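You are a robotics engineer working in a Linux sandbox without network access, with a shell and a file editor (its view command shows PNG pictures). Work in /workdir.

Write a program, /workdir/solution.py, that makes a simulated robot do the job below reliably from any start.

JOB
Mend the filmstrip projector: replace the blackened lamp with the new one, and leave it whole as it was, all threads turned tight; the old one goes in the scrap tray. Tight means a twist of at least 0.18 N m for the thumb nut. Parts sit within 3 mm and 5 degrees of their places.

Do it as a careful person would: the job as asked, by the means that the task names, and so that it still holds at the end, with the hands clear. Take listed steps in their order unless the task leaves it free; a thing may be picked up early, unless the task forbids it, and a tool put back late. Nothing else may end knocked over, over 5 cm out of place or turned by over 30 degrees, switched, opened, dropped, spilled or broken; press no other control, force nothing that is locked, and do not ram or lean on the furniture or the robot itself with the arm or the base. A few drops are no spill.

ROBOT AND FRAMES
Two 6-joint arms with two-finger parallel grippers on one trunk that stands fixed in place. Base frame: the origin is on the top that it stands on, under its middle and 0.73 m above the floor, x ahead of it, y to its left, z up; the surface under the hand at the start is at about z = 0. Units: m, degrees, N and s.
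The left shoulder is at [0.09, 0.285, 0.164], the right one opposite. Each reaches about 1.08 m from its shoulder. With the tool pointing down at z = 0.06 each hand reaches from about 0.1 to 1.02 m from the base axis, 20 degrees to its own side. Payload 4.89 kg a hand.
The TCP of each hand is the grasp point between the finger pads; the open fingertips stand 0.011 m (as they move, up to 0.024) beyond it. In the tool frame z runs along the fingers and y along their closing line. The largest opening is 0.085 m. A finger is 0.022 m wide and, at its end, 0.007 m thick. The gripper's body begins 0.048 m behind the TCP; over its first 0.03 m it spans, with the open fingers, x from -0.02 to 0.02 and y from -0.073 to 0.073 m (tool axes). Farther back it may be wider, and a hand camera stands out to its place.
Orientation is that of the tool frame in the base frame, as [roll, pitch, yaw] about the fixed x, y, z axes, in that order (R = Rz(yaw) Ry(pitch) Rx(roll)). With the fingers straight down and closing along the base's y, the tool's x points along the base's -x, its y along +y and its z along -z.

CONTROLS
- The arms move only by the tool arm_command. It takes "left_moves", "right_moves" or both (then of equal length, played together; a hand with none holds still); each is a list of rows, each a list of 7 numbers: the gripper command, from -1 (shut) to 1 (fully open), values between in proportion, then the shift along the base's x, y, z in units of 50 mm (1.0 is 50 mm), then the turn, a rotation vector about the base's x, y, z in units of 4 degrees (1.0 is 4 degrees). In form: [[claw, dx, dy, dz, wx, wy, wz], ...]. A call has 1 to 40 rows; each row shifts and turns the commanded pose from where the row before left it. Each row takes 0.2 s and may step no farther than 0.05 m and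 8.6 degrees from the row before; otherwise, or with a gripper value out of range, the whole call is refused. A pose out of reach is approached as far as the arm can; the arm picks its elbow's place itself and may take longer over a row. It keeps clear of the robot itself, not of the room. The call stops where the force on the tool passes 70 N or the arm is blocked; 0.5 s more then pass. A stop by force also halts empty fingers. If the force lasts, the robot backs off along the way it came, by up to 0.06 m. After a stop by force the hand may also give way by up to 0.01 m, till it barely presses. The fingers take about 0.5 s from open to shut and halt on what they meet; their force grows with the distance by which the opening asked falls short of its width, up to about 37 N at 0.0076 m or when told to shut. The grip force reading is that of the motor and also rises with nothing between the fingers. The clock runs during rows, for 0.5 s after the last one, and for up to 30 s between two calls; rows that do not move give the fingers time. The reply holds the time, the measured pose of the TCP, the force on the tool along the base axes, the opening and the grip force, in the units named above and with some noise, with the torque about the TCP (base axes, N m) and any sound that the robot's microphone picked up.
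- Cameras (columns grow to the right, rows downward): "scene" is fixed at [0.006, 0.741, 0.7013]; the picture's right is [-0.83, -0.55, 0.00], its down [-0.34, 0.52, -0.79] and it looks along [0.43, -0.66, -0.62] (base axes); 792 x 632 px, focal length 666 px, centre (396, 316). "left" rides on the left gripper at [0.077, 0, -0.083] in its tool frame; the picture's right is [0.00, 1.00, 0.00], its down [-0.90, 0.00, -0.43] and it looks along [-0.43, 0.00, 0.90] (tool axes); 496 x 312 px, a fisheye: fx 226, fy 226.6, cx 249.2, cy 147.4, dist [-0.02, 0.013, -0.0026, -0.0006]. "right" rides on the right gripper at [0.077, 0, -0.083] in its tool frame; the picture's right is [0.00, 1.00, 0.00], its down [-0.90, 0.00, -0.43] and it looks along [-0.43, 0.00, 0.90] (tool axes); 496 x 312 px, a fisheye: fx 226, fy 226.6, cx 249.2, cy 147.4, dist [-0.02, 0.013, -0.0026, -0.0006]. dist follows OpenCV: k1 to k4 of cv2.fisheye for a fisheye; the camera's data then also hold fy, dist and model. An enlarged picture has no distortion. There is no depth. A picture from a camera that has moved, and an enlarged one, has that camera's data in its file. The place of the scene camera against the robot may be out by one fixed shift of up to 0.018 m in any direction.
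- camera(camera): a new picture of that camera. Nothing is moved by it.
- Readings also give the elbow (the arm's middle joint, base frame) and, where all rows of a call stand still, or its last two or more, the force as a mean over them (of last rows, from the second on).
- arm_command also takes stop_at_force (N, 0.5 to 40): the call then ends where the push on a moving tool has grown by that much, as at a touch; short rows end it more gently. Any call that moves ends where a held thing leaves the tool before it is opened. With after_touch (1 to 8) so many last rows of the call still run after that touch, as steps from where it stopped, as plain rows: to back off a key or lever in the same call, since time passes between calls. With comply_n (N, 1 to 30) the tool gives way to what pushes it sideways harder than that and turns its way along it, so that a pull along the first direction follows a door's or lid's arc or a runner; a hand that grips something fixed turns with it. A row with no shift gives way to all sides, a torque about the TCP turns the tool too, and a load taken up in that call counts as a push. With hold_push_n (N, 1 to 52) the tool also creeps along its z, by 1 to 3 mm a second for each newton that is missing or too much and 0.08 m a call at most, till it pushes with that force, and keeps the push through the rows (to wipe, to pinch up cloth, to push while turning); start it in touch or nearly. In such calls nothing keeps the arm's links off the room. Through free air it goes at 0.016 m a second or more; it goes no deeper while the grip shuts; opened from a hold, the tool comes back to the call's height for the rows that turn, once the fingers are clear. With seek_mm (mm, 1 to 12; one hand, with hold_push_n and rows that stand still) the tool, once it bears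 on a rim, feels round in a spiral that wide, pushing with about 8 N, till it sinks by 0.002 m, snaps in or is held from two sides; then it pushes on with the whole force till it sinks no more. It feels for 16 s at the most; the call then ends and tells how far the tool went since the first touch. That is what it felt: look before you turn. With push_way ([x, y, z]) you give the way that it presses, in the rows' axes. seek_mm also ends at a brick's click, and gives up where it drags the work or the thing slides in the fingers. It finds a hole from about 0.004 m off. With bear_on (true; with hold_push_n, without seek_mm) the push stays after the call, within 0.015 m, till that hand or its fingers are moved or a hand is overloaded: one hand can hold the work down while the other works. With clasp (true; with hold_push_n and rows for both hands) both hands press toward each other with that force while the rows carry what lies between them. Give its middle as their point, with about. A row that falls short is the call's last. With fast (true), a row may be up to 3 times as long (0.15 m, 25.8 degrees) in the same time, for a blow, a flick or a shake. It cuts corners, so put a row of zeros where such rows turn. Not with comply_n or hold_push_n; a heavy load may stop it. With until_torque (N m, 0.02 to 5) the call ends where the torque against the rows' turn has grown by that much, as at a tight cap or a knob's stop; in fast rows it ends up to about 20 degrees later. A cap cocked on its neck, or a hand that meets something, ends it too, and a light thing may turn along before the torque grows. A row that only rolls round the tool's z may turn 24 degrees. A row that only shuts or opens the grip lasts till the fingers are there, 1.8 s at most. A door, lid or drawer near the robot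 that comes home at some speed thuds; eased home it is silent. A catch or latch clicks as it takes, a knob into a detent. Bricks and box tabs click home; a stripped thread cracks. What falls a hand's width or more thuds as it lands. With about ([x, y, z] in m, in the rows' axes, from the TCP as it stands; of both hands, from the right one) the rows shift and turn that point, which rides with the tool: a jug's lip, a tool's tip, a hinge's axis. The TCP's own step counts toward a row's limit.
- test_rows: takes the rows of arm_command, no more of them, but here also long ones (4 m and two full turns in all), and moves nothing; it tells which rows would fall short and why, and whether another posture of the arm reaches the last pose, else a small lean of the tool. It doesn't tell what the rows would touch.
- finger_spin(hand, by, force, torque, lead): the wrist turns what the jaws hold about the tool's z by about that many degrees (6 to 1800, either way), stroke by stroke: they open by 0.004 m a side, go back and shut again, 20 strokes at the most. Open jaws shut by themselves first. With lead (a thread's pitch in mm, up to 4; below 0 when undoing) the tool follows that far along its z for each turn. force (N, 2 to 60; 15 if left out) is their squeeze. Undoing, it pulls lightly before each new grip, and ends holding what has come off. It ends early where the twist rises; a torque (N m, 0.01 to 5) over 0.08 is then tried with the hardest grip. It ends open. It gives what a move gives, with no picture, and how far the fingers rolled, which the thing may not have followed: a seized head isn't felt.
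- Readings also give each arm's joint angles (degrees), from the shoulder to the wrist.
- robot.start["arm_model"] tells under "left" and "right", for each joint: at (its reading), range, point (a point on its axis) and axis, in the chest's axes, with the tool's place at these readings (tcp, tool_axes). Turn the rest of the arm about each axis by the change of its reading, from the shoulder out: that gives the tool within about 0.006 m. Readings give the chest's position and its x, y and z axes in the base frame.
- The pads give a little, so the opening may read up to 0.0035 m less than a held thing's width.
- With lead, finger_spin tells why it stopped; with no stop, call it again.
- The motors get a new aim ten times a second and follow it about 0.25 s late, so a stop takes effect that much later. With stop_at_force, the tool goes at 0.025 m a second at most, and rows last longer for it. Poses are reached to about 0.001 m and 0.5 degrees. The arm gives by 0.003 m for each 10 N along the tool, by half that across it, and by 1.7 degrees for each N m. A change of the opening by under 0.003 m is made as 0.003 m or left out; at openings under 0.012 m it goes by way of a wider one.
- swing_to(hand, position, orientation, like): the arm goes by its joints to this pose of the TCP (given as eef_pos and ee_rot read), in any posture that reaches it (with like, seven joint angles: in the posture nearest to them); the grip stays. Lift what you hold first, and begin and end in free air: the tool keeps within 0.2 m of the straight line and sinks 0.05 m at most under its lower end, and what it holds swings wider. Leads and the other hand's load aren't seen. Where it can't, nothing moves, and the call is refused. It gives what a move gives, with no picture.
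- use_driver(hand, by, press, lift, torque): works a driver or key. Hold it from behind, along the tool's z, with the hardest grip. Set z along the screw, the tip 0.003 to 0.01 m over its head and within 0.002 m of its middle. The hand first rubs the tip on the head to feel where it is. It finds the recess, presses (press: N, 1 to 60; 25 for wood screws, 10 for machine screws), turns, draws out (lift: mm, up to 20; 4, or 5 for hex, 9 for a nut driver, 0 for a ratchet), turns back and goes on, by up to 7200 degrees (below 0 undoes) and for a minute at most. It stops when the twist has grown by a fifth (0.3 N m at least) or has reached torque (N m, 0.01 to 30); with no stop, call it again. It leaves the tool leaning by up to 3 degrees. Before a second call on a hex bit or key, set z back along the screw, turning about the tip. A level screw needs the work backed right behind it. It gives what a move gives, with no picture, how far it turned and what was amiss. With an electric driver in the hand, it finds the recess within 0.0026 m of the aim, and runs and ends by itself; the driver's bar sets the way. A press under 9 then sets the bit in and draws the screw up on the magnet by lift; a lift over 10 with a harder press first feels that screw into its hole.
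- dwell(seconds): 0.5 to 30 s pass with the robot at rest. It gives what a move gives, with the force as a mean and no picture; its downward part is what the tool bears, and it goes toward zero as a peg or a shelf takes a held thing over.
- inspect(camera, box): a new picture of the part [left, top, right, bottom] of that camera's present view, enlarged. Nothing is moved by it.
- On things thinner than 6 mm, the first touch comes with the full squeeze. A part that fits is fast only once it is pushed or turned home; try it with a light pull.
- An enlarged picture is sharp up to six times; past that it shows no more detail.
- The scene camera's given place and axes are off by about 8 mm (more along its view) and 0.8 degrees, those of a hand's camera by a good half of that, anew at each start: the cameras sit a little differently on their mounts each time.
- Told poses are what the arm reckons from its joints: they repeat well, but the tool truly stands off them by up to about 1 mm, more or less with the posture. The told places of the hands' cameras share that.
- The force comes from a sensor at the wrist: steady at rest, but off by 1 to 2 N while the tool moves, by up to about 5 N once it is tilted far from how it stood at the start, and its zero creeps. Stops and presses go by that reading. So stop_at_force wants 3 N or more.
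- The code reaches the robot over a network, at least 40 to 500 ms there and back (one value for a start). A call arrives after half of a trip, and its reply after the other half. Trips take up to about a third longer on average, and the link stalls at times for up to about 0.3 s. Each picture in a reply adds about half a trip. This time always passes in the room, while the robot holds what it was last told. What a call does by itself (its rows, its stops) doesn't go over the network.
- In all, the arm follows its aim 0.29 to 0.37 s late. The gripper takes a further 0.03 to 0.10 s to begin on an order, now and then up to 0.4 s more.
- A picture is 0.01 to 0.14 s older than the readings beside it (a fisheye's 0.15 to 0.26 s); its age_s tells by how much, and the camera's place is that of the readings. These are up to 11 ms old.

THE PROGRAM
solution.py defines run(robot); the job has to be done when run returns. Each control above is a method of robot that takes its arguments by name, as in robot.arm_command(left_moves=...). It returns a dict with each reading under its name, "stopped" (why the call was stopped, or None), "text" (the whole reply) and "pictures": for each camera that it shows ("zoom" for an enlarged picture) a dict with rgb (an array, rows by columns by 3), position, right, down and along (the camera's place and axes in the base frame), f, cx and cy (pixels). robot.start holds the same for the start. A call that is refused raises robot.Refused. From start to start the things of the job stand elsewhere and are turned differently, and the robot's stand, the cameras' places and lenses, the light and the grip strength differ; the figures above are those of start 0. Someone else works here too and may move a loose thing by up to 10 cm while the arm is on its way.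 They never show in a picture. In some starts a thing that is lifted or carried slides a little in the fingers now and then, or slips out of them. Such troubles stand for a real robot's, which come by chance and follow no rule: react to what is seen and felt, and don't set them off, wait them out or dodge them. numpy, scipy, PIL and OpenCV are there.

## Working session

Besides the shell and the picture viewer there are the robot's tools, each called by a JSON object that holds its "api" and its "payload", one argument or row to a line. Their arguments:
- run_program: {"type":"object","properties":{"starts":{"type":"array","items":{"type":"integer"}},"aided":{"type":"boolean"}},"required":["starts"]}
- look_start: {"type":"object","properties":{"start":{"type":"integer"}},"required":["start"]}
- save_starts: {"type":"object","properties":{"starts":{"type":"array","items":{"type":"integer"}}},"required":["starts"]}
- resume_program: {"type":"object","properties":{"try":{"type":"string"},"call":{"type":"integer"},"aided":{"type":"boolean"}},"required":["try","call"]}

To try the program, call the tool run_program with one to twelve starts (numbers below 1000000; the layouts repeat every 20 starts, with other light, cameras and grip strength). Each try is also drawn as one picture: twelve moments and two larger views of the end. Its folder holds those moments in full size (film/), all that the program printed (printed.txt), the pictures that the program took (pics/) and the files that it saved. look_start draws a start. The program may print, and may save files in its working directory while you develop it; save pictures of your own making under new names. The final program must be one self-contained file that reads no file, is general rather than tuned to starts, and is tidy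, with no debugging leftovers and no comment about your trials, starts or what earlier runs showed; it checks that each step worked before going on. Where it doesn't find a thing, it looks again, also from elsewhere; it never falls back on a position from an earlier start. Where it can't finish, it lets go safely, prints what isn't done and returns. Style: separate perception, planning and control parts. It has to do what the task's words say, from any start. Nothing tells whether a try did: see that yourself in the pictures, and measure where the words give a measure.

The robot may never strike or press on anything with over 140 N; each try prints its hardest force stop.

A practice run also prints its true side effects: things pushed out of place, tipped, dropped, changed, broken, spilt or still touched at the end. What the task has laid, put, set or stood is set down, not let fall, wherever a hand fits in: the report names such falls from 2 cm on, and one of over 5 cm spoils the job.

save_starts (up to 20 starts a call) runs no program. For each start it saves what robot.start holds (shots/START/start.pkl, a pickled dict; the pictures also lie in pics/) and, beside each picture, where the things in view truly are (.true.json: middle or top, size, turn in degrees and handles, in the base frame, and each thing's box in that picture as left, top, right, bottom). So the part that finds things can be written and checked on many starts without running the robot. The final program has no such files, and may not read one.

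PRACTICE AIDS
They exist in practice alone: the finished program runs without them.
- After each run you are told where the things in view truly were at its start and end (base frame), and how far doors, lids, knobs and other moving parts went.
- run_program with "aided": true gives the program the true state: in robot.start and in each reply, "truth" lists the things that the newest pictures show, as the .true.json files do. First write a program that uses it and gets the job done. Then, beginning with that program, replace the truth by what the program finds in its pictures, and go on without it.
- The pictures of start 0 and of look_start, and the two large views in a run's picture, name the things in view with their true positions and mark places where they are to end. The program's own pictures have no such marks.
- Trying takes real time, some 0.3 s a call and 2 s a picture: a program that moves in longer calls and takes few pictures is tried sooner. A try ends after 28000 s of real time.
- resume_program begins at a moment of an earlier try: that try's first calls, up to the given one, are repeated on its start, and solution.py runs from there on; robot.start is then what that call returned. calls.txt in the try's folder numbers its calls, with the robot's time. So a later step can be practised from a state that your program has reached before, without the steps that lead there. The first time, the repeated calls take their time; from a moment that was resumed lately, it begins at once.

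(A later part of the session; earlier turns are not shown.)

```bash
cd /workdir && cat src/c_perception.py
```

```text
# ==================================================================================================
# Perception
# ==================================================================================================

CONTRAST = np.array([[0.58, 0.58, 0.58], [2.1, -2.1, 0], [1.2, 1.2, -2.4]], np.float32)
MAP_CELL = 0.004
MAP = grid(np.arange(0.04, 0.70, MAP_CELL), np.arange(-0.56, 0.60, MAP_CELL))


def camera_pose(picture):
    pose = shift(*picture["position"])
    axes = np.array([picture["right"], picture["down"], picture["along"]]).T
    pose[:3, :3] = Rotation.from_matrix(axes).as_matrix()
    return pose


def project(lens, camera, points):
    local = carry(inv(camera), points)
    flat = local[..., :2] / np.maximum(local[..., 2:], 1e-4)
    if "dist" in lens:
        angle = np.arctan(norm(flat, axis=-1, keepdims=True))
        flat = unit(flat) * angle * np.polyval([*lens["dist"][::-1], 1], angle ** 2)
    return flat * (lens["f"], lens.get("fy", lens["f"])) + (lens["cx"], lens["cy"])


def nudge(values):
    """The pose for a shift in millimetres and a rotation vector."""
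    return shift(*np.asarray(values[:3]) / 1000) @ turn(*values[3:6])


def sample(image, pixels, outside=0.0):
    count = pixels.size // 2
    rows = np.resize(pixels.astype(np.float32), (count // 512 + 1, 512, 2))
    found = cv2.remap(image, rows, None, cv2.INTER_LINEAR, borderMode=cv2.BORDER_CONSTANT, borderValue=outside)
    return found.reshape(-1, *image.shape[2:])[:count].reshape(pixels.shape[:-1] + image.shape[2:])


class View:
    """A picture, the pose of its camera, and by name the bodies that were known when it was taken."""

    def __init__(self, picture, correction, table_colour, bodies):
        self.lens = picture
        self.camera = camera_pose(picture) @ correction
        self.eye = place(self.camera)
        self.bodies = bodies
        rgb = cv2.GaussianBlur(picture["rgb"].astype(np.float32), (0, 0), 1.0)
        self.size = np.array(rgb.shape[1::-1])
        contrast = rgb @ CONTRAST.T
        self.dx = cv2.Sobel(contrast, cv2.CV_32F, 1, 0) / 8
        self.dy = cv2.Sobel(contrast, cv2.CV_32F, 0, 1) / 8
        self.grain = 1.0 + 1.5 * np.median(np.sqrt((self.dx ** 2 + self.dy ** 2).sum(-1)))
        red, green, blue = np.moveaxis(np.log(rgb + 6), -1, 0)
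        self.colour = np.stack([red - green, blue - green, (red + green + blue) / 3], -1)
        if table_colour is None:
            seen = sample(self.colour, self.project(MAP[5:100, 65:250]), (np.nan,) * 3)
            table_colour = np.nanmedian(seen, axis=(0, 1))
        self.table_colour = table_colour

    def without(self, *names):
        view = copy(self)
        view.bodies = {name: body for name, body in self.bodies.items() if name not in names}
        return view

    def project(self, points):
        return project(self.lens, self.camera, points)

    def pixel_size(self, point):
        return norm(point - self.eye) / self.lens["f"]

    def mask(self, bodies, margin=2):
        """The pixels that the bodies cover."""
        mask = np.zeros(self.size[::-1], np.uint8)
        for body in bodies:
            for solid in body.shape.solids:
                points = carry(body.pose, solid.points)
                points = points[(points - self.eye) @ self.camera[:3, 2] > 0.02]
                if len(points) > 2:
                    cv2.fillConvexPoly(mask, cv2.convexHull(self.project(points).astype(np.int32)), 1)
        return cv2.dilate(mask, np.ones((2 * margin + 1,) * 2, np.uint8)) > 0

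    def tint(self, name):
        image = np.float32(TINTS[name.removeprefix("not ")](*np.moveaxis(self.colour - self.table_colour, -1, 0)))
        return 1 - image if name.startswith("not ") else image

    def shows(self, points, bodies=()):
        """Which points lie in the picture with no body before them."""
        pixels = self.project(points)
        seen = np.all((pixels > 5) & (pixels < self.size - 6), -1)
        if "dist" in self.lens:
            seen &= norm(pixels - self.size / 2, axis=-1) < 0.46 * self.size[0]
        ways, lengths = unit(self.eye - points), norm(self.eye - points, axis=-1)
        for body in (*bodies, *self.bodies.values()):
            reach = np.maximum(np.sum((body.middle - points) * ways, -1, keepdims=True), 0)
            rays = np.flatnonzero(seen & (norm(points + reach * ways - body.middle, axis=-1) < body.shape.radius))
            gone = np.full(len(rays), 0.0006)
            while len(rays):
                gap = body.distance(points[rays] + gone[:, None] * ways[rays], opaque=True)
                seen[rays[gap < -0.0002]] = False
                gone += np.maximum(gap, 0.0003 + 0.15 * np.minimum(gone, 0.015))
                going = seen[rays] & (gone < np.minimum(reach[rays, 0] + body.shape.radius, lengths[rays]))
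                rays, gone = rays[going], gone[going]
        return seen

    def outline(self, body, spacing=4):
        """The body's visible edge points in its own frame, and the edges' normals in the picture."""
        local = body.shape.outline(carry(inv(body.pose), self.eye))
        world = moved(body.pose, local)
        pixels = self.project(world[:, :3])
        along = unit(self.project(world[:, :3] + 1e-4 * world[:, 3:]) - pixels)
        seen = np.flatnonzero(self.shows(world[:, :3], [body]))
        _, first = np.unique(pixels[seen] // spacing, axis=0, return_index=True)
        keep = seen[first]
        return local[keep, :3], along[keep, ::-1] * (1, -1)

    def edges_at(self, pixels, normals):
        """The contrast along the normals, and how clearly it is an edge that runs that way (0 to 1)."""
        dx, dy = sample(self.dx, pixels), sample(self.dy, pixels)
        nx, ny = normals[..., :1], normals[..., 1:]
        across, along = norm(dx * nx + dy * ny, axis=-1), norm(dy * nx - dx * ny, axis=-1)
        return across, np.maximum(across ** 2 - 3 * along ** 2, 0) / (across ** 2 + self.grain ** 2)

    def edge_offsets(self, pixels, normals, reach):
        """How far the nearest clear edge lies along each normal, and how clear it is."""
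        steps = np.arange(-reach - 1, reach + 1.1, 0.5)
        contrast, clarity = self.edges_at(pixels[:, None] + steps[:, None] * normals[:, None], normals[:, None])
        before, here, after = contrast[:, :-2], contrast[:, 1:-1], contrast[:, 2:]
        clarity = clarity[:, 1:-1] * ((here >= before) & (here > after))
        best = np.arange(len(pixels)), np.argmax(clarity * here ** 0.3 * np.exp(-(steps[1:-1] / reach) ** 2), 1)
        bend = np.minimum(before - 2 * here + after, -1e-6)[best]
        return steps[1:-1][best[1]] + np.clip(0.25 * (before - after)[best] / bend, -0.3, 0.3), clarity[best]


class Colours:
    """How well a thing of one kind would account for the colours in a view (0 to 1)."""

    def __init__(self, view, kind):
        self.view, self.kind = view, kind
        hidden = view.mask(body for name, body in view.bodies.items() if name not in SUPPORTS)
        self.maps = [cv2.GaussianBlur(np.where(hidden, np.float32(0.5), view.tint(tint)), (0, 0), 1.0)
                     for tint, _ in kind.patches]

    def score(self, pose, shifts=np.zeros((1, 3))):
        shares = [sample(image, self.view.project(carry(pose, points) + shifts[:, None]), 0.5).mean(-1)
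                  for image, (_, points) in zip(self.maps, self.kind.patches)]
        if self.kind.pinches:
            end_on = unit(self.view.eye - place(pose) - shifts) @ pose[:3, 2] > 0.7  # its top then hides the rest
            shares = [np.where(end_on, shares[0], share) for share in shares]
            around = carry(pose, self.kind.shape.middle) + rings(self.kind.shape.radius + 0.006, 0, count=16)
            shares.append(1 - sample(self.maps[0], self.view.project(around + shifts[:, None]), 0.5).mean(-1))
        return np.prod(shares, 0) ** (1 / len(shares))

    def search(self, resting, centre, radius, count=3):
        """The best poses on the level of `centre` and within `radius` of it."""
        size = self.kind.shape.radius
        step = np.clip(size / 12, 0.0025, 0.007)
        span = np.arange(-radius, radius, step)
        spots = grid(span, span).reshape(-1, 3)
        spots = spots[norm(spots, axis=1) < radius] + centre
        anchors = carry(resting, self.kind.patches[0][1])
        slack = round(norm(anchors[:, :2], axis=1).min() / self.view.pixel_size(centre))
        wanted = cv2.dilate(np.float32(self.maps[0] > 0.7), np.ones((2 * slack + 1,) * 2))
        spots = spots[sample(wanted, self.view.project(spots + (0, 0, anchors[:, 2].mean()))) > 0.5]
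        if not len(spots):
            return []
        period = self.kind.period if abs(resting[2, 2]) > 0.99 else 360
        twist = np.degrees(2 * step / size) * (period > 0)
        yaws = np.arange(0, period, twist) if period else [0]
        scores = np.array([self.score(turn(z=yaw) @ resting, spots) for yaw in yaws])
        poses = []
        while len(poses) < count and scores.max() > 0.45:
            yaw, spot = np.unravel_index(scores.argmax(), scores.shape)
            poses.append(self.polish(shift(*spots[spot]) @ turn(z=yaws[yaw]) @ resting, step, twist))
            scores[:, norm(spots - spots[spot], axis=1) < min(size, 0.04)] = 0
        return poses

    def polish(self, pose, step, twist):
        for scale in (1, 0.5, 0.25):
            shifts = patch(-1, 1, -1, 1, 0, 5, 5) * step * scale
            pivot = shift(*carry(pose, self.kind.shape.middle))
            poses = [pivot @ turn(z=share * twist * scale) @ inv(pivot) @ pose for share in (0, -0.3, 0.3, -0.6, 0.6)]
            scores = np.array([self.score(trial, shifts) - 0.1 * norm(shifts, axis=1) for trial in poses])
            best = np.unravel_index(scores.argmax(), scores.shape)
            pose = shift(*shifts[best[1]]) @ poses[best[0]]
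        return pose


def slide(view, body, radius, axes):
    """The body's pose, shifted in the x-y plane of `axes` to where its outline meets most edges."""
    points, normals = view.outline(body, spacing=7)
    if len(points) < 8:
        return body.pose
    step = 2 * view.pixel_size(body.middle)
    span = step * np.arange(-(radius // step), radius // step + 1)
    shifts = grid(span, span).reshape(-1, 3) @ axes[:3, :3].T
    _, clarity = view.edges_at(view.project(carry(body.pose, points) + shifts[:, None]), normals)
    return shift(*shifts[np.argmax(clarity.mean(1) - 2 * norm(shifts, axis=1))]) @ body.pose


def fit_edges(views, body, spread, axes, reaches=(7, 4, 2.5, 2)):
    """The pose at which the body's outline lies on the edges in the views, and their support (0 to 1).

    `spread` tells how far it may lie from the given pose, in millimetres and degrees along `axes`.
    """
    pivot = shift(*body.middle - place(axes)) @ axes
    stiffness = np.asarray(spread, float) ** -2
    values = np.zeros(6)

    def pose_at(trial):
        return pivot @ nudge(trial) @ inv(pivot) @ body.pose

    def pixels_at(trial):
        pose = pose_at(trial)
        return [view.project(carry(pose, points)) for view, (points, _) in zip(views, outlines)]

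    for index, reach in enumerate(reaches):
        if index % 2 == 0:
            outlines = [view.outline(Body(body.shape, pose_at(values))) for view in views]
            if min(len(points) for points, _ in outlines) < 15:
                return body.pose, 0.0
            normals = np.vstack([normal for _, normal in outlines])
        for _ in range(2):
            pixels = pixels_at(values)
            offsets, clarity = np.hstack([view.edge_offsets(spots, normal, reach)
                                          for view, spots, (_, normal) in zip(views, pixels, outlines)])
            slopes = np.stack([np.sum((np.vstack(pixels_at(values + 0.01 * way)) - np.vstack(pixels)) * normals, 1)
                               for way in np.eye(6)], 1) / 0.01
            change = np.zeros(6)
            for width in np.array([1, 0.6, 0.4, 0.3, 0.3]) * reach:
                weights = 0.25 * clarity / (1 + ((offsets - slopes @ change) / width) ** 2) ** 2
                change = np.linalg.solve(slopes.T @ (weights[:, None] * slopes) + np.diag(stiffness),
                                         slopes.T @ (weights * offsets) - stiffness * values)
            values = values + change
    return pose_at(values), float(np.mean(clarity * np.exp(-((offsets - slopes @ change) / 1.5) ** 2)))


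def fit_on_table(views, body, spread):
    """Like `fit_edges`, but the body may not sink into the table."""
    pose, support = fit_edges(views, body, spread, np.eye(4))
    fitted = Body(body.shape, pose)
    depth, way = -fitted.points[:, 2].min(), views[-1].eye - fitted.middle
    if depth < 0.002:
        return pose, support
    return fit_edges(views, Body(body.shape, shift(*way * depth / way[2]) @ pose), Eye.FLAT, np.eye(4))


def solve_mount(views, poses):
    """The camera's error on its mount and the hood's pose, from the hood's pose as each view has it."""
    corners = patch(-0.05, 0.05, -0.028, 0.028, 0.104, 3, 3)
    level = shift(*place(poses[0])[:2], SEATS["hood"].pose[2, 3]) @ turn(z=heading(poses[0][:3, 0]))

    def hood(values):
        return level @ nudge([*values[6:9], 0, 0, values[9]])

    def misses(values):
        pixels = [(project(view.lens, view.camera @ nudge(values), carry(hood(values), corners))
                   - view.project(carry(pose, corners))).ravel() for view, pose in zip(views, poses)]
        return np.r_[np.concatenate(pixels), values[:3] / 3, values[3:6] / 0.3, values[8] / 0.4]

    result = least_squares(misses, np.zeros(10))
    return nudge(result.x), hood(result.x), float(np.sqrt(np.mean(result.fun ** 2)))


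class Table:
    """Which part of the table is bare, and what lies on it besides the things of the job."""

    def __init__(self):
        self.bare = np.zeros(MAP.shape[:2], bool)
        self.covered = np.zeros(MAP.shape[:2], bool)
        self.room = np.zeros(MAP.shape[:2])
        self.heaps = np.ones(MAP.shape[:2])

    def update(self, view):
        pixels = view.project(MAP)
        steep = unit(view.eye - MAP)[..., 2] > 0.6
        seen = steep & (sample(np.float32(view.mask(view.bodies.values(), margin=4)), pixels, 1.0) == 0)
        bare = sample(view.tint("table"), pixels) > 0.5
        self.bare[seen], self.covered[seen] = bare[seen], ~bare[seen]
        self.room = ndimage.distance_transform_edt(ndimage.binary_closing(self.bare)) * MAP_CELL
        heaps = ndimage.binary_opening(self.covered, np.ones((5, 5)))
        self.heaps = (ndimage.distance_transform_edt(~heaps) - ndimage.distance_transform_edt(heaps)) * MAP_CELL

    def distance(self, points):
        """How far points are from the unknown things, which are taken for steep heaps."""
        cells = ((points - MAP[0, 0]) / MAP_CELL)[:, :2].T
        aside = ndimage.map_coordinates(self.heaps, cells, order=1, mode="nearest")
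        return np.maximum(0.55 * points[:, 2] + 0.83 * aside, points[:, 2] - 0.09)


class Scene:
    """What is known of the things: their poses, which are on the projector and which is held."""

    def __init__(self):
        self.poses = {}
        self.mounted = set()
        self.held = None
        self.in_hand = None
        self.table = Table()

    def body(self, name):
        return Body(KINDS[name].shape, self.poses[name])

    def bodies(self, *without):
        return {name: self.body(name) for name in self.poses if name not in (self.held, *without)}

    def load(self, tool, in_hand=None):
        return Body(KINDS[self.held].shape, tool @ (self.in_hand if in_hand is None else in_hand))

    def let_go(self, tool):
        self.poses[self.held], self.held = tool @ self.in_hand, None

    def seat(self, name):
        return self.poses["projector"] @ SEATS[name].pose

    def record(self, name, pose):
        """Note a pose; of those that look the same, the one nearest to the last known."""
        before, period = self.poses.get(name), KINDS[name].period
        if before is not None and period:
            pose = max((pose @ turn(z=angle) for angle in range(0, 360, period)),
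                       key=lambda twin: twin[:3, 0] @ before[:3, 0])
        if name == "projector":
            for part in self.mounted:
                self.poses[part] = pose @ (SEATS[part].pose if before is None else inv(before) @ self.poses[part])
        self.poses[name] = pose


class Eye:
    """Finds and measures things with the hand's camera, from wherever the hand is."""

    FLAT = (10, 10, 0.3, 0.1, 0.1, 10)
    RAISED = (10, 10, 5, 0.3, 0.3, 10)
    LOOSE = (10, 10, 6, 10, 10, 10)
    THREADED = (3, 3, 4, 0.1, 0.1, 0.1)
    GUIDED = (0.5, 0.5, 4, 2, 2, 2)
    PINCHED = (6, 0.5, 6, 0.3, 5, 0.7)

    def __init__(self, arm, scene):
        self.arm, self.scene = arm, scene
        self.lens = arm.robot.start["pictures"][arm.side]
        self.mount = inv(arm.pose) @ camera_pose(self.lens)
        self.correction = np.eye(4)
        self.table_colour = None

    def view(self, point=None, half=None):
        """The whole picture, or an enlarged one that shows `half` to each side of a point."""
        if point is None:
            picture = self.arm.call("camera", camera=self.arm.side)["pictures"][self.arm.side]
        else:
            camera = self.arm.pose @ self.mount @ self.correction
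            size = np.array(self.lens["rgb"].shape[1::-1])
            reach = np.clip(self.lens["f"] * np.arctan(half / norm(point - place(camera))), 30, size.min() / 2)
            middle = np.clip(project(self.lens, camera, point), reach, size - reach)
            box = [int(edge) for edge in (*(middle - reach), *(middle + reach))]
            picture = self.arm.call("inspect", camera=self.arm.side, box=box)["pictures"]["zoom"]
        tool = camera_pose(picture) @ inv(self.mount)
        bodies = {"hand": hand(tool, self.arm.opening), **self.scene.bodies()}
        if self.scene.held:
            bodies[self.scene.held] = self.scene.load(tool)
        view = View(picture, self.correction, self.table_colour, bodies)
        self.table_colour = view.table_colour
        return view

    def close_view(self, name, margin=0.018):
        body = self.scene.load(self.arm.pose) if name == self.scene.held else self.scene.body(name)
        if name == "projector":
            return self.view(carry(body.pose, (0, -0.02, 0.1)), 0.085)
        return self.view(body.middle, body.shape.radius + margin)

    def measure(self, name, view, radius=0.010, spread=FLAT):
        """Refine the place and heading of a thing that is about where it was. Tells whether it is there."""
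        view = view.without(name)
        pose = slide(view, self.scene.body(name), radius, np.eye(4))
        pose, support = fit_edges([view], Body(KINDS[name].shape, pose), spread, np.eye(4))
        there = support > KINDS[name].support
        if there:
            self.scene.record(name, pose)
        return there

    def measure_load(self):
        """Refine the held part's pose in the hand. Tells whether it was seen there."""
        name = self.scene.held
        view = self.close_view(name).without(name)
        tool, load = view.bodies["hand"].pose, self.scene.load(view.bodies["hand"].pose)
        fits = []
        for pitch in (0, -8, 8, -16, 16):
            pivot = tool @ shift(z=0.015)
            pose = slide(view, Body(load.shape, pivot @ turn(y=pitch) @ inv(pivot) @ load.pose), 0.008, tool)
            fits.append(fit_edges([view], Body(load.shape, pose), self.PINCHED, tool))
            if fits[-1][1] > KINDS[name].support + 0.12:
                break
        pose, support = max(fits, key=lambda fit: fit[1])
        if support > KINDS[name].support:
            self.scene.in_hand = inv(tool) @ pose
        return support > KINDS[name].support

    def sightings(self, name, view, centre, radius, count):
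        """Poses that the colours speak for, the likeliest first."""
        kind = KINDS[name]
        colours = Colours(view, kind)
        poses = [pose for rest in kind.rests for pose in colours.search(kind.resting(rest), centre, radius, count)]
        return sorted(poses, key=lambda pose: -colours.score(pose)[0])

    def perches(self, body, view, height):
        """The places on the line of sight, up to that much higher, where something would bear the body."""
        supports = [other for name, other in view.bodies.items() if name in SUPPORTS]
        way = (view.eye - body.middle) / (view.eye - body.middle)[2]
        raised = [Body(body.shape, shift(*rise * way) @ body.pose) for rise in np.arange(0, height, 0.002)]
        free = [all(trial.gap(support) > -0.0025 for support in supports) for trial in raised]
        return [trial for trial, here, below in zip(raised, free, [False, *free]) if here and not below]

    def best_fit(self, name, views, bodies, spreads, riders=()):
        """Fit a thing from each of some rough poses. Returns the best pose, or None if none convinces.

        A fit with a later one of the spreads has to be clearly better.
        """
        kind, fits = KINDS[name], []
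        colours = Colours(views[-1], kind)
        for body in bodies:
            views[-1].bodies.update({part: Body(KINDS[part].shape, body.pose @ SEATS[part].pose) for part in riders})
            start = Body(body.shape, slide(views[-1], body, 0.006, np.eye(4)))
            for rank, spread in enumerate(spreads):
                pose, support = fit_on_table(views, start, spread)
                colour = colours.score(pose)[0]
                fits.append((0.9 ** rank * support * colour ** 0.5, support, colour, pose))
        _, support, colour, pose = max(fits, key=lambda fit: fit[0], default=(0, 0, 0, None))
        return pose if colour > 0.5 and colour * support > 0.7 * kind.support else None

    def guesses(self, name, view, body):
        """The ways in which a thing may lie about where the given body is."""
        kind, level = KINDS[name], max(body.points[:, 2].min(), 0)
        near = [Body(kind.shape, pose) for pose in self.sightings(name, view, np.r_[body.middle[:2], level], 0.03, 1)]
        return [perch for guess in near for perch in self.perches(guess, view, 0.016)] if kind.pinches else near

    def find(self, name, wide, centre, radius):
        """Search a wide view for a thing, and make sure of it in an enlarged one."""
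        kind, riders = KINDS[name], self.scene.mounted if name == "projector" else ()
        wide, tried = wide.without(name, *riders), []
        for pose in self.sightings(name, wide, np.r_[centre[:2], 0], radius, 6):
            seen = Body(kind.shape, pose)
            bodies = self.perches(seen, wide, 0.15) if kind.pinches else [seen]
            if not bodies or any(norm(seen.middle - middle) < 0.02 for middle in tried):
                continue
            tried.append(seen.middle)
            view = self.view(bodies[-1].middle, 1.3 * kind.shape.radius + 0.02).without(name, *riders)
            guesses = [guess for body in bodies for guess in self.guesses(name, view, body)]
            pose = self.best_fit(name, [view], guesses, [self.RAISED if kind.pinches or riders else self.FLAT], riders)
            if pose is not None:
                self.scene.record(name, pose)
                return True
            if len(tried) == 4:
                break
        return False

    def make_out(self, name, views):
        """Tell from close views which way a part lies, and measure it. Tells whether it is there."""
        views, body = [view.without(name) for view in views], self.scene.body(name)
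        pose = self.best_fit(name, views, [body, *self.guesses(name, views[-1], body)],
                             [self.RAISED, self.LOOSE])
        if pose is not None:
            self.scene.record(name, pose)
        return pose is not None

    def finds_seated(self, name, view):
        """Whether a part is on its seat or in its guide over it; if so, it counts as mounted."""
        kind, seat, view = KINDS[name], self.scene.seat(name), view.without(name)
        pose, support = max((fit_edges([view], Body(kind.shape, shift(z=rise) @ seat), self.GUIDED, np.eye(4))
                             for rise in np.arange(0, SEATS[name].entry, 0.003)), key=lambda fit: fit[1])
        seated = support > kind.support and Colours(view.without(*self.scene.mounted), kind).score(pose)[0] > 0.5
        if seated:
            self.scene.record(name, pose)
            self.scene.mounted.add(name)
        return seated

    def missing(self, known=()):
        """The things, besides those known to be, that should be in sight but show neither colour nor outline."""
        names, wide = [], self.view()
        for name, body in self.scene.bodies(*self.scene.mounted, *known).items():
            view = wide.without(name, *(self.scene.mounted if name == "projector" else ()))
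            tint, points = KINDS[name].patches[0]
            points = carry(body.pose, points)
            points = points[view.shows(points) & (unit(view.eye - points)[:, 2] > 0.5)]
            faded = len(points) > 10 and sample(view.tint(tint), view.project(points)).mean() < 0.3
            if faded and not self.measure(name, self.close_view(name)):
                names.append(name)
        return names
```

```bash
cd /workdir && cat src/d_planning.py src/e_control.py
```

```text
# ==================================================================================================
# Planning
# ==================================================================================================

# Where the parts are laid out round the projector, in its frame, so that none is carried over another.
LAYOUT = {"new lamp": (-0.105, -0.20, 0), "first nut": (-0.115, -0.13, 0), "second nut": (-0.115, -0.06, 0),
          "hood": (0.05, 0.27, 0), "clamp bar": (0.02, 0.125, 0), "chimney": (-0.115, 0.02, 0),
          "old lamp": (0.05, -0.20, 0)}


def straight(start, end, step=0.03, other_way=False):
    """Poses from one to another along a line; `other_way` takes the long way round the tool's z."""
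    lean = swing(start[:3, 2], end[:3, 2])
    roll = heading((inv(turned(start, turn(*lean))) @ end)[:3, 0])
    if other_way:
        roll -= np.copysign(360, roll)
    way = place(end) - place(start)
    count = int(np.ceil(max(norm(way) / step, np.hypot(norm(lean), roll) / 8, 1)))
    return [shift(*way * share) @ turned(start, turn(*lean * share)) @ turn(z=roll * share)
            for share in np.arange(1, count + 1) / count]


def pointing_down(point, yaw=0.0, pitch=0.0):
    return shift(*point) @ turn(z=yaw) @ DOWN @ turn(y=pitch)


def at_height(pose, height):
    return shift(z=height - pose[2, 3]) @ pose


def backed_off(tool, distance=0.055):
    return tool @ shift(z=-distance)


class Chain:
    """The arm's joints, to keep a path within their ranges and the wrist clear of things."""

    def __init__(self, start, side):
        model, chest = start["arm_model"][side], np.array(start["chest position"])
        self.used = [index for index, axis in enumerate(model["axis"]) if norm(axis) > 0.5]
        self.points = np.array(model["point"])[self.used] + chest
        self.axes = unit(np.array(model["axis"])[self.used])
        self.rest = np.array(model["at"])[self.used]
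        self.limits = np.array(model["range"])[self.used] + (4, -4)
        self.tool = shift(*(model["tcp"] + chest))
        self.tool[:3, :3] = Rotation.from_matrix(np.array(model["tool_axes"]).T).as_matrix()

    def forward(self, angles):
        motion, points, axes = np.eye(4), [], []
        for point, axis, angle in zip(self.points, self.axes, angles - self.rest):
            points.append(carry(motion, point))
            axes.append(motion[:3, :3] @ axis)
            motion = motion @ shift(*point) @ turn(*axis * angle) @ shift(*-point)
        return motion @ self.tool, np.array(points), np.array(axes)

    def wrists(self, path, joints):
        """The wrist's joint centres along a path, or None where a joint would leave its range."""
        angles, centres = np.array(joints)[self.used], []
        for goal in path:
            for _ in range(12):
                tool, points, axes = self.forward(angles)
                error = np.r_[place(goal) - place(tool), np.radians(rotation_between(tool, goal))]
                if np.abs(error).max() < 1e-3:
                    break
                slopes = np.c_[np.cross(axes, place(tool) - points), axes].T
                change = np.linalg.solve(slopes.T @ slopes + 1e-6 * np.eye(6), slopes.T @ error)
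                angles = angles + np.degrees(np.clip(change, -0.5, 0.5))
            if np.abs(error).max() > 1e-3 or np.any((angles < self.limits[:, 0]) | (angles > self.limits[:, 1])):
                return None
            centres += [points[3] - 0.02 * axes[3], points[4], points[5]]
        return np.array(centres)


@dataclass
class Grip:
    """How a part is to be taken: the pinch, the part's pose, and its pose in the tool frame."""
    pinch: Pinch
    part: np.ndarray
    in_hand: np.ndarray

    @property
    def tool(self):
        return self.part @ inv(self.in_hand)


def grip_on(kind, pose, pinch, closing, lean=0, aside=0):
    """The grip that closes along a level direction, the tool leaning about it."""
    if not kind.period:
        across = np.cross(pose[:3, 2], (0, 0, 1)) if pinch.way else closing
        pose = pose @ turn(z=heading(pose[:3, :3].T @ across) - 90)
    if pinch.way:
        closing = pose[:3, :3] @ pinch.way * np.sign(pose[:3, :3] @ pinch.way @ closing)
    tool = pointing_down(carry(pose, (0, 0, pinch.height)), heading(closing) - 90)
    tool = turned(tool, turn(*swing(tool[:3, 1], closing))) @ shift(x=aside) @ turn(y=lean)
    sine, cosine = np.sin(np.radians(lean)), np.cos(np.radians(lean))
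    depth = min(pinch.depth, tool[2, 3] - carry(pose, kind.shape.points)[:, 2].min() - 0.001)
    beyond = (depth - (PAD - 0.005 * abs(sine)) * abs(sine)) / cosine
    tool = tool @ shift(0.005 * sine, 0, beyond - fingertip(pinch.width))
    return Grip(pinch, pose, inv(tool) @ pose)


def grips(kind, pose):
    """Every grip on a part as it lies, the plainest first."""
    for pinch in kind.pinches:
        if pinch.way:
            lines = [pose[:3, :3] @ pinch.way]
        elif abs(pose[2, 2]) < 0.9:
            lines = [unit(np.cross(pose[:3, 2], (0, 0, 1)))]
        else:
            lines = [turn(z=yaw)[:3, 1] for yaw in range(0, 180, 30)]
        closings = sorted((line * side for line in lines for side in (1, -1) if abs(line[2]) < 0.5),
                          key=lambda closing: -closing[1])
        for aside, lean, closing in itertools.product(pinch.asides, (0, 20, -20, 50, 58, -32), closings):
            grip = grip_on(kind, pose, pinch, closing, lean, aside)
            if hand(grip.tool, pinch.width + 0.004).gap(Body(kind.shape, pose)) > 0.001:
                yield grip


def set_down_poses(kind, in_hand, opening):
    """The turns in which a part so held can be let go of on the table, the most upright first.

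    Each comes with the tool's pose for it. A part that is to topple may hang a little over the table.
    """
    for rest in sorted({(side * x, side * y) for x, y in kind.rests + kind.topples for side in (1, -1)}, key=norm):
        tool = kind.resting(rest) @ inv(in_hand)
        rise = max(0.0003 - lowest(tool, opening), 0)
        if tool[2, 2] < -0.45 and rise <= (0.012 if tuple(np.abs(rest)) in kind.topples else 0):
            yield rest, shift(z=rise) @ tool


def tilt_after(kind, grip):
    """The least tilt at which a part can be let go of from a grip."""
    return next((norm(rest) for rest, _ in set_down_poses(kind, grip.in_hand, grip.pinch.width)), np.inf)


def lowest(tool, opening):
    return min(hand(tool, opening).points[:, 2].min(), Body(CAMERA, tool).points[:, 2].min() - 0.004)


def alike(tool, other):
    return norm(place(tool) - place(other)) < 0.03 and norm(rotation_between(tool, other)) < 45


def thinned(spots, apart):
    kept = []
    for spot in spots:
        if all(norm(spot - other) > apart for other in kept):
            kept.append(spot)
            yield spot


class Planner:
    """Chooses grips, places and paths that are within reach and clear of the things."""

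    MARGIN = 0.018
    WRIST = 0.065

    def __init__(self, arm, scene):
        self.arm, self.scene = arm, scene
        self.chain = Chain(arm.robot.start, arm.side)

    def clearance(self, tool, opening, without=(), loaded=False):
        movers = [hand(tool, opening), Body(CAMERA, tool)] + ([self.scene.load(tool)] if loaded else [])
        gaps = [mover.gap(body) for mover in movers for body in self.scene.bodies(*without).values()]
        return min(*gaps, *(self.scene.table.distance(mover.points).min() for mover in movers))

    def passable(self, tool, opening):
        loaded = self.scene.held is not None
        height = min(lowest(tool, opening), self.scene.load(tool).points[:, 2].min() if loaded else 1)
        return height > 0.3 or height > self.MARGIN and self.clearance(tool, opening, (), loaded) > self.MARGIN

    def reachable(self, path):
        wrists = self.chain.wrists(path, self.arm.joints)
        if wrists is None:
            return False
        gaps = [wrists[:, 2], *(body.distance(wrists) for body in self.scene.bodies().values())]
        return np.min(gaps) > self.WRIST and self.arm.reaches(path)

    def route(self, goal, opening, then=None):
        """A path up, across and down to the goal, or None. From there `then` can be reached and left again."""
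        start, last = self.arm.pose, []
        if then is not None:
            away = backed_off(then, 0.07)
            last = straight(goal, then) + straight(then, away) + straight(away, shift(z=0.15) @ away, 0.05)
        for other_way in (False, True):
            if self.chain.wrists(straight(start, goal, 0.1, other_way)[::-3][::-1] + last, self.arm.joints) is None:
                continue
            for lower in (0, 0.08, 0.16):
                path = self.arch(goal, opening, other_way, lower)
                if path and self.reachable(path + last):
                    return path
                if goal[2, 3] - start[2, 3] < lower + 0.05:
                    break
        return None

    def arch(self, goal, opening, other_way, lower):
        """The lowest clear path up, across and down. The way across starts that much lower than it ends."""
        start = self.arm.pose
        for height in np.arange(max(start[2, 3], goal[2, 3]), 0.5, 0.02):
            up, over = at_height(start, max(height - lower, start[2, 3])), at_height(goal, height)
            across = straight(up, over, other_way=other_way)
            if all(self.passable(tool, opening) for tool in [up, *across]):
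                return straight(start, up) + across + straight(over, goal)
        return None

    def first_route(self, goals):
        for goal in goals:
            path = self.passable(goal, self.arm.opening) and self.route(goal, self.arm.opening)
            if path:
                return path
        raise Failure("no way leads there")

    def lookouts(self, point, unlike=()):
        """Poses from which the hand's camera sees a point from near by, but not as the given views do."""
        for height, aside, yaw in itertools.product((0.11, 0.16, 0.22), (0, 0.07, -0.07), (0, 90, -90, 180)):
            tool = pointing_down(point + (0, 0, height), yaw) @ shift(y=aside)
            if all(norm((carry(tool, CAMERA.middle) - view.eye)[:2]) > 0.055 for view in unlike):
                yield tool

    def room(self, name, grip):
        """How far the open hand stays from other things on its way to a grip."""
        without = ("projector", *self.scene.mounted) if name in self.scene.mounted else (name,)
        return min(self.clearance(backed_off(grip.tool, back), grip.pinch.opening, without) for back in (0, 0.025, 0.055))

    def approach(self, grip):
        return self.route(backed_off(grip.tool), grip.pinch.opening, then=grip.tool)

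    def grip(self, name, tried):
        """A grip on a part and the path to its approach.

        Grips unlike the tool poses already tried come first, and of those the ones that let it be stood up.
        """
        ranked = []
        for order, grip in enumerate(self.options(name)):
            after = tilt_after(KINDS[name], grip)
            room = self.room(name, grip) if after <= 180 and lowest(grip.tool, grip.pinch.width) > 0 else 0
            if room > 0.001:
                ranked.append((sum(alike(grip.tool, tool) for tool in tried), after, room < 0.004, order, grip))
        for *_, grip in sorted(ranked):
            path = self.approach(grip)
            if path:
                return grip, path
        raise Failure(f"no grip on the {name} is free and within reach")

    def leads_on(self, name, pose):
        """Whether a part laid down so could be taken again in a way that brings it nearer to standing."""
        kind = KINDS[name]
        return any(tilt_after(kind, grip) < tilt(pose) - 45 and self.room(name, grip) > 0.015 and self.approach(grip)
                   for grip in grips(kind, pose))

    def options(self, name):
        """The grips on a part; on the projector they come from above, across the line of the posts."""
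        kind, pose, across = KINDS[name], self.scene.poses[name], self.scene.poses["projector"][:3, 1]
        if name not in self.scene.mounted:
            return list(grips(kind, pose))
        return [grip_on(kind, pose, kind.pinches[0], closing)
                for closing in sorted((across, -across), key=lambda closing: -closing[1])]

    def renewed(self, name, grip):
        """The same grip for a part whose pose has been measured again."""
        return min((option for option in self.options(name) if option.pinch is grip.pinch),
                   key=lambda option: norm(rotation_between(option.tool, grip.tool))
                   + 1000 * norm(place(option.in_hand) - place(grip.in_hand)))

    def spots(self, name):
        """Bare places for the held part, other than where it lay: first those near its place in the layout.

        They keep off the robot's mast and the other arm, and are neither too near this arm nor too far from it.
        """
        shape = KINDS[name].shape
        size = shape.radius if tilt(self.scene.load(self.arm.pose).pose) > 45 else norm(shape.points[:, :2], axis=1).max()
        spots = MAP[::2, ::2][self.scene.table.room[::2, ::2] > size + 0.012]
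        spots = spots[norm((spots - self.scene.body(name).middle)[:, :2], axis=1) > 0.04]
        for other, body in self.scene.bodies(*self.scene.mounted).items():
            spots = spots[body.distance(spots + (0, 0, 0.01)) > size + (0.04 if KINDS[other].pinches else 0.022)]
        own, other, mast = (norm((spots - self.chain.points[0] * scale)[:, :2], axis=1) for scale in (1, (1, -1, 1), 0))
        strain = np.max([np.zeros(len(spots)), 0.31 - own, own - 0.63, 0.38 - other, 0.21 - mast], axis=0)
        order = np.argsort(norm(spots - carry(self.scene.poses["projector"], LAYOUT[name]), axis=1) + 5 * strain)
        return list(itertools.islice(thinned(spots[order][strain[order] < 0.05], 0.04), 30))

    def placings(self, pinch, level, spots, leans):
        """The tool's pose `level`, taken to the spots and turned so that there is room round the hand."""
        level = turn(z=heading(self.arm.pose[:3, 1]) - heading(level[:3, 1])) @ level
        for lean, spot, yaw in itertools.product(leans, spots, (0, -45, 45, -90, 90, -135, 135, 180)):
            tool = shift(*spot) @ turn(y=-lean) @ turn(z=yaw) @ level
            if min(self.clearance(pose, pinch.opening) for pose in (tool, backed_off(tool))) > 0.012:
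                yield tool

    def set_down(self, name, pinch, spots, leans):
        """A pose for the held part at one of the spots, and the hand's path to over it."""
        in_hand = self.scene.in_hand
        for rest, level in set_down_poses(KINDS[name], in_hand, pinch.width):
            for tool in itertools.islice(self.placings(pinch, level, spots, leans), 120):
                if norm(rest) == 0 or tuple(np.abs(rest)) in KINDS[name].topples or self.leads_on(name, tool @ in_hand):
                    path = self.route(shift(z=0.025) @ tool, pinch.width, then=tool)
                    if path:
                        return tool @ in_hand, path
        raise Failure(f"there is no free place for the {name}")
# ==================================================================================================
# Control
# ==================================================================================================

class Dropped(Failure):
    """The held part has left the fingers."""


class Arm:
    """One arm of the robot. Every move checks that it got there and still holds what it held."""

    ROW_SHIFT, ROW_TURN, ROWS = 0.05, 4.0, 40
    GIVE = np.array([0.00015, 0.00015, 0.0003])  # metres for each newton, with the tool pointing down

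    def __init__(self, robot, side):
        self.robot, self.side = robot, side
        self.readings = dict(robot.start)
        self.claw = 1.0
        self.held_width = None
        self.idle_force = self.force
        self.sounds = ""

    def reading(self, name):
        return self.readings[f"{self.side}_{name}"]

    @property
    def pose(self):
        pose = shift(*self.reading("eef_pos"))
        pose[:3, :3] = Rotation.from_euler("xyz", self.reading("ee_rot"), degrees=True).as_matrix()
        return pose

    @property
    def joints(self):
        return self.reading("joint angles")

    @property
    def opening(self):
        return self.reading("grip_width")

    @property
    def force(self):
        return np.array(self.reading("contact_force"))

    def call(self, control, **arguments):
        try:
            reply = getattr(self.robot, control)(**arguments)
        except self.robot.Refused as refusal:
            raise Failure(f"{control} was refused: {refusal}") from None
        self.readings.update(reply)
        self.sounds += " ".join(text for text in reply["text"].splitlines() if text.startswith("heard"))
        return reply

    def rows(self, path):
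        return [[self.claw, *map(float, (place(end) - place(start)) / self.ROW_SHIFT),
                 *map(float, rotation_between(start, end) / self.ROW_TURN)]
                for start, end in zip([self.pose, *path], path)]

    def still(self, count):
        return [[self.claw, 0, 0, 0, 0, 0, 0]] * count

    def command(self, rows, **options):
        """Play rows. Returns why they were stopped, or None."""
        for first in range(0, len(rows), self.ROWS):
            reply = self.call("arm_command", **{f"{self.side}_moves": rows[first:first + self.ROWS]}, **options)
            if self.held_width is not None and self.opening < 0.5 * self.held_width:
                self.held_width = None
                raise Dropped("the part slipped out of the fingers")
            if "out of reach" in reply["text"]:
                raise Failure("the arm fell short of its goal")
            if reply["stopped"]:
                return reply["stopped"]
        return None

    def reaches(self, path):
        poses = path[::-(len(path) // self.ROWS + 1)][::-1]
        return "every row is in reach" in self.call("test_rows", **{f"{self.side}_moves": self.rows(poses)})["text"]

    def follow(self, path):
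        """Go along a path through free air and come to rest."""
        goal = path[-1]
        stopped = self.command(self.rows(path) + self.still(2))
        if not stopped and norm(place(self.pose) - place(goal)) > 0.002 and norm(self.force) < 8:
            stopped = self.command(self.rows(straight(self.pose, goal)) + self.still(2))
        if stopped or norm(place(self.pose) - place(goal)) > 0.006:
            raise Failure(f"the hand did not get to its goal ({stopped or 'it hangs on something'})")
        self.idle_force = self.force

    def move(self, goal, step=0.02):
        self.follow(straight(self.pose, goal, step))

    def feel(self, goal, force=5.0):
        """Go slowly toward a goal. Tells whether a touch stopped the hand."""
        return self.command(self.rows(straight(self.pose, goal, 0.004)), stop_at_force=force) is not None

    def ease(self, offset):
        """Shift the hand's aim a little, whether or not the hand can follow."""
        self.command(self.rows([shift(*offset) @ self.pose]) + self.still(2))

    def press(self, force, **options):
        """Push straight down, then take the load off."""
        self.command(self.still(10), hold_push_n=force, push_way=[0, 0, -1], **options)
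        for _ in range(3):
            if norm(self.force) > 5:
                self.ease(self.GIVE * self.force)

    def pull(self, limit):
        """Draw up little by little. Tells whether what is held came free; if not, the hand goes back."""
        start = self.pose[2, 3]
        for _ in range(25):
            self.ease((0, 0, 0.0015))
            risen, pull = self.pose[2, 3] - start, (self.idle_force - self.force)[2]
            if risen > 0.003 and pull < 3:
                return True
            if pull > limit or risen > 0.015:
                break
        self.ease((0, 0, -risen - self.GIVE[2] * pull))
        return False

    def open(self, width):
        self.claw, self.held_width = float(np.clip(2 * width / FULL_OPENING - 1, -1, 1)), None
        self.command(self.still(2))

    def close(self, width):
        """Shut the fingers. Tells whether they hold something about that wide."""
        self.claw = -1.0
        self.command(self.still(2))
        if abs(self.opening - width) < 0.0035:
            self.held_width = width
        return self.held_width is not None

    def spin(self, angle, **options):
        """Turn a nut stroke by stroke. Returns why the fingers stopped."""
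        self.held_width = None
        reply = self.call("finger_spin", hand=self.side, by=angle, force=30, lead=np.copysign(1.0, angle), **options)
        self.claw = -1.0 if self.reading("finger_force") > 10 else 2 * self.opening / FULL_OPENING - 1
        return reply["stopped"] or ""
```

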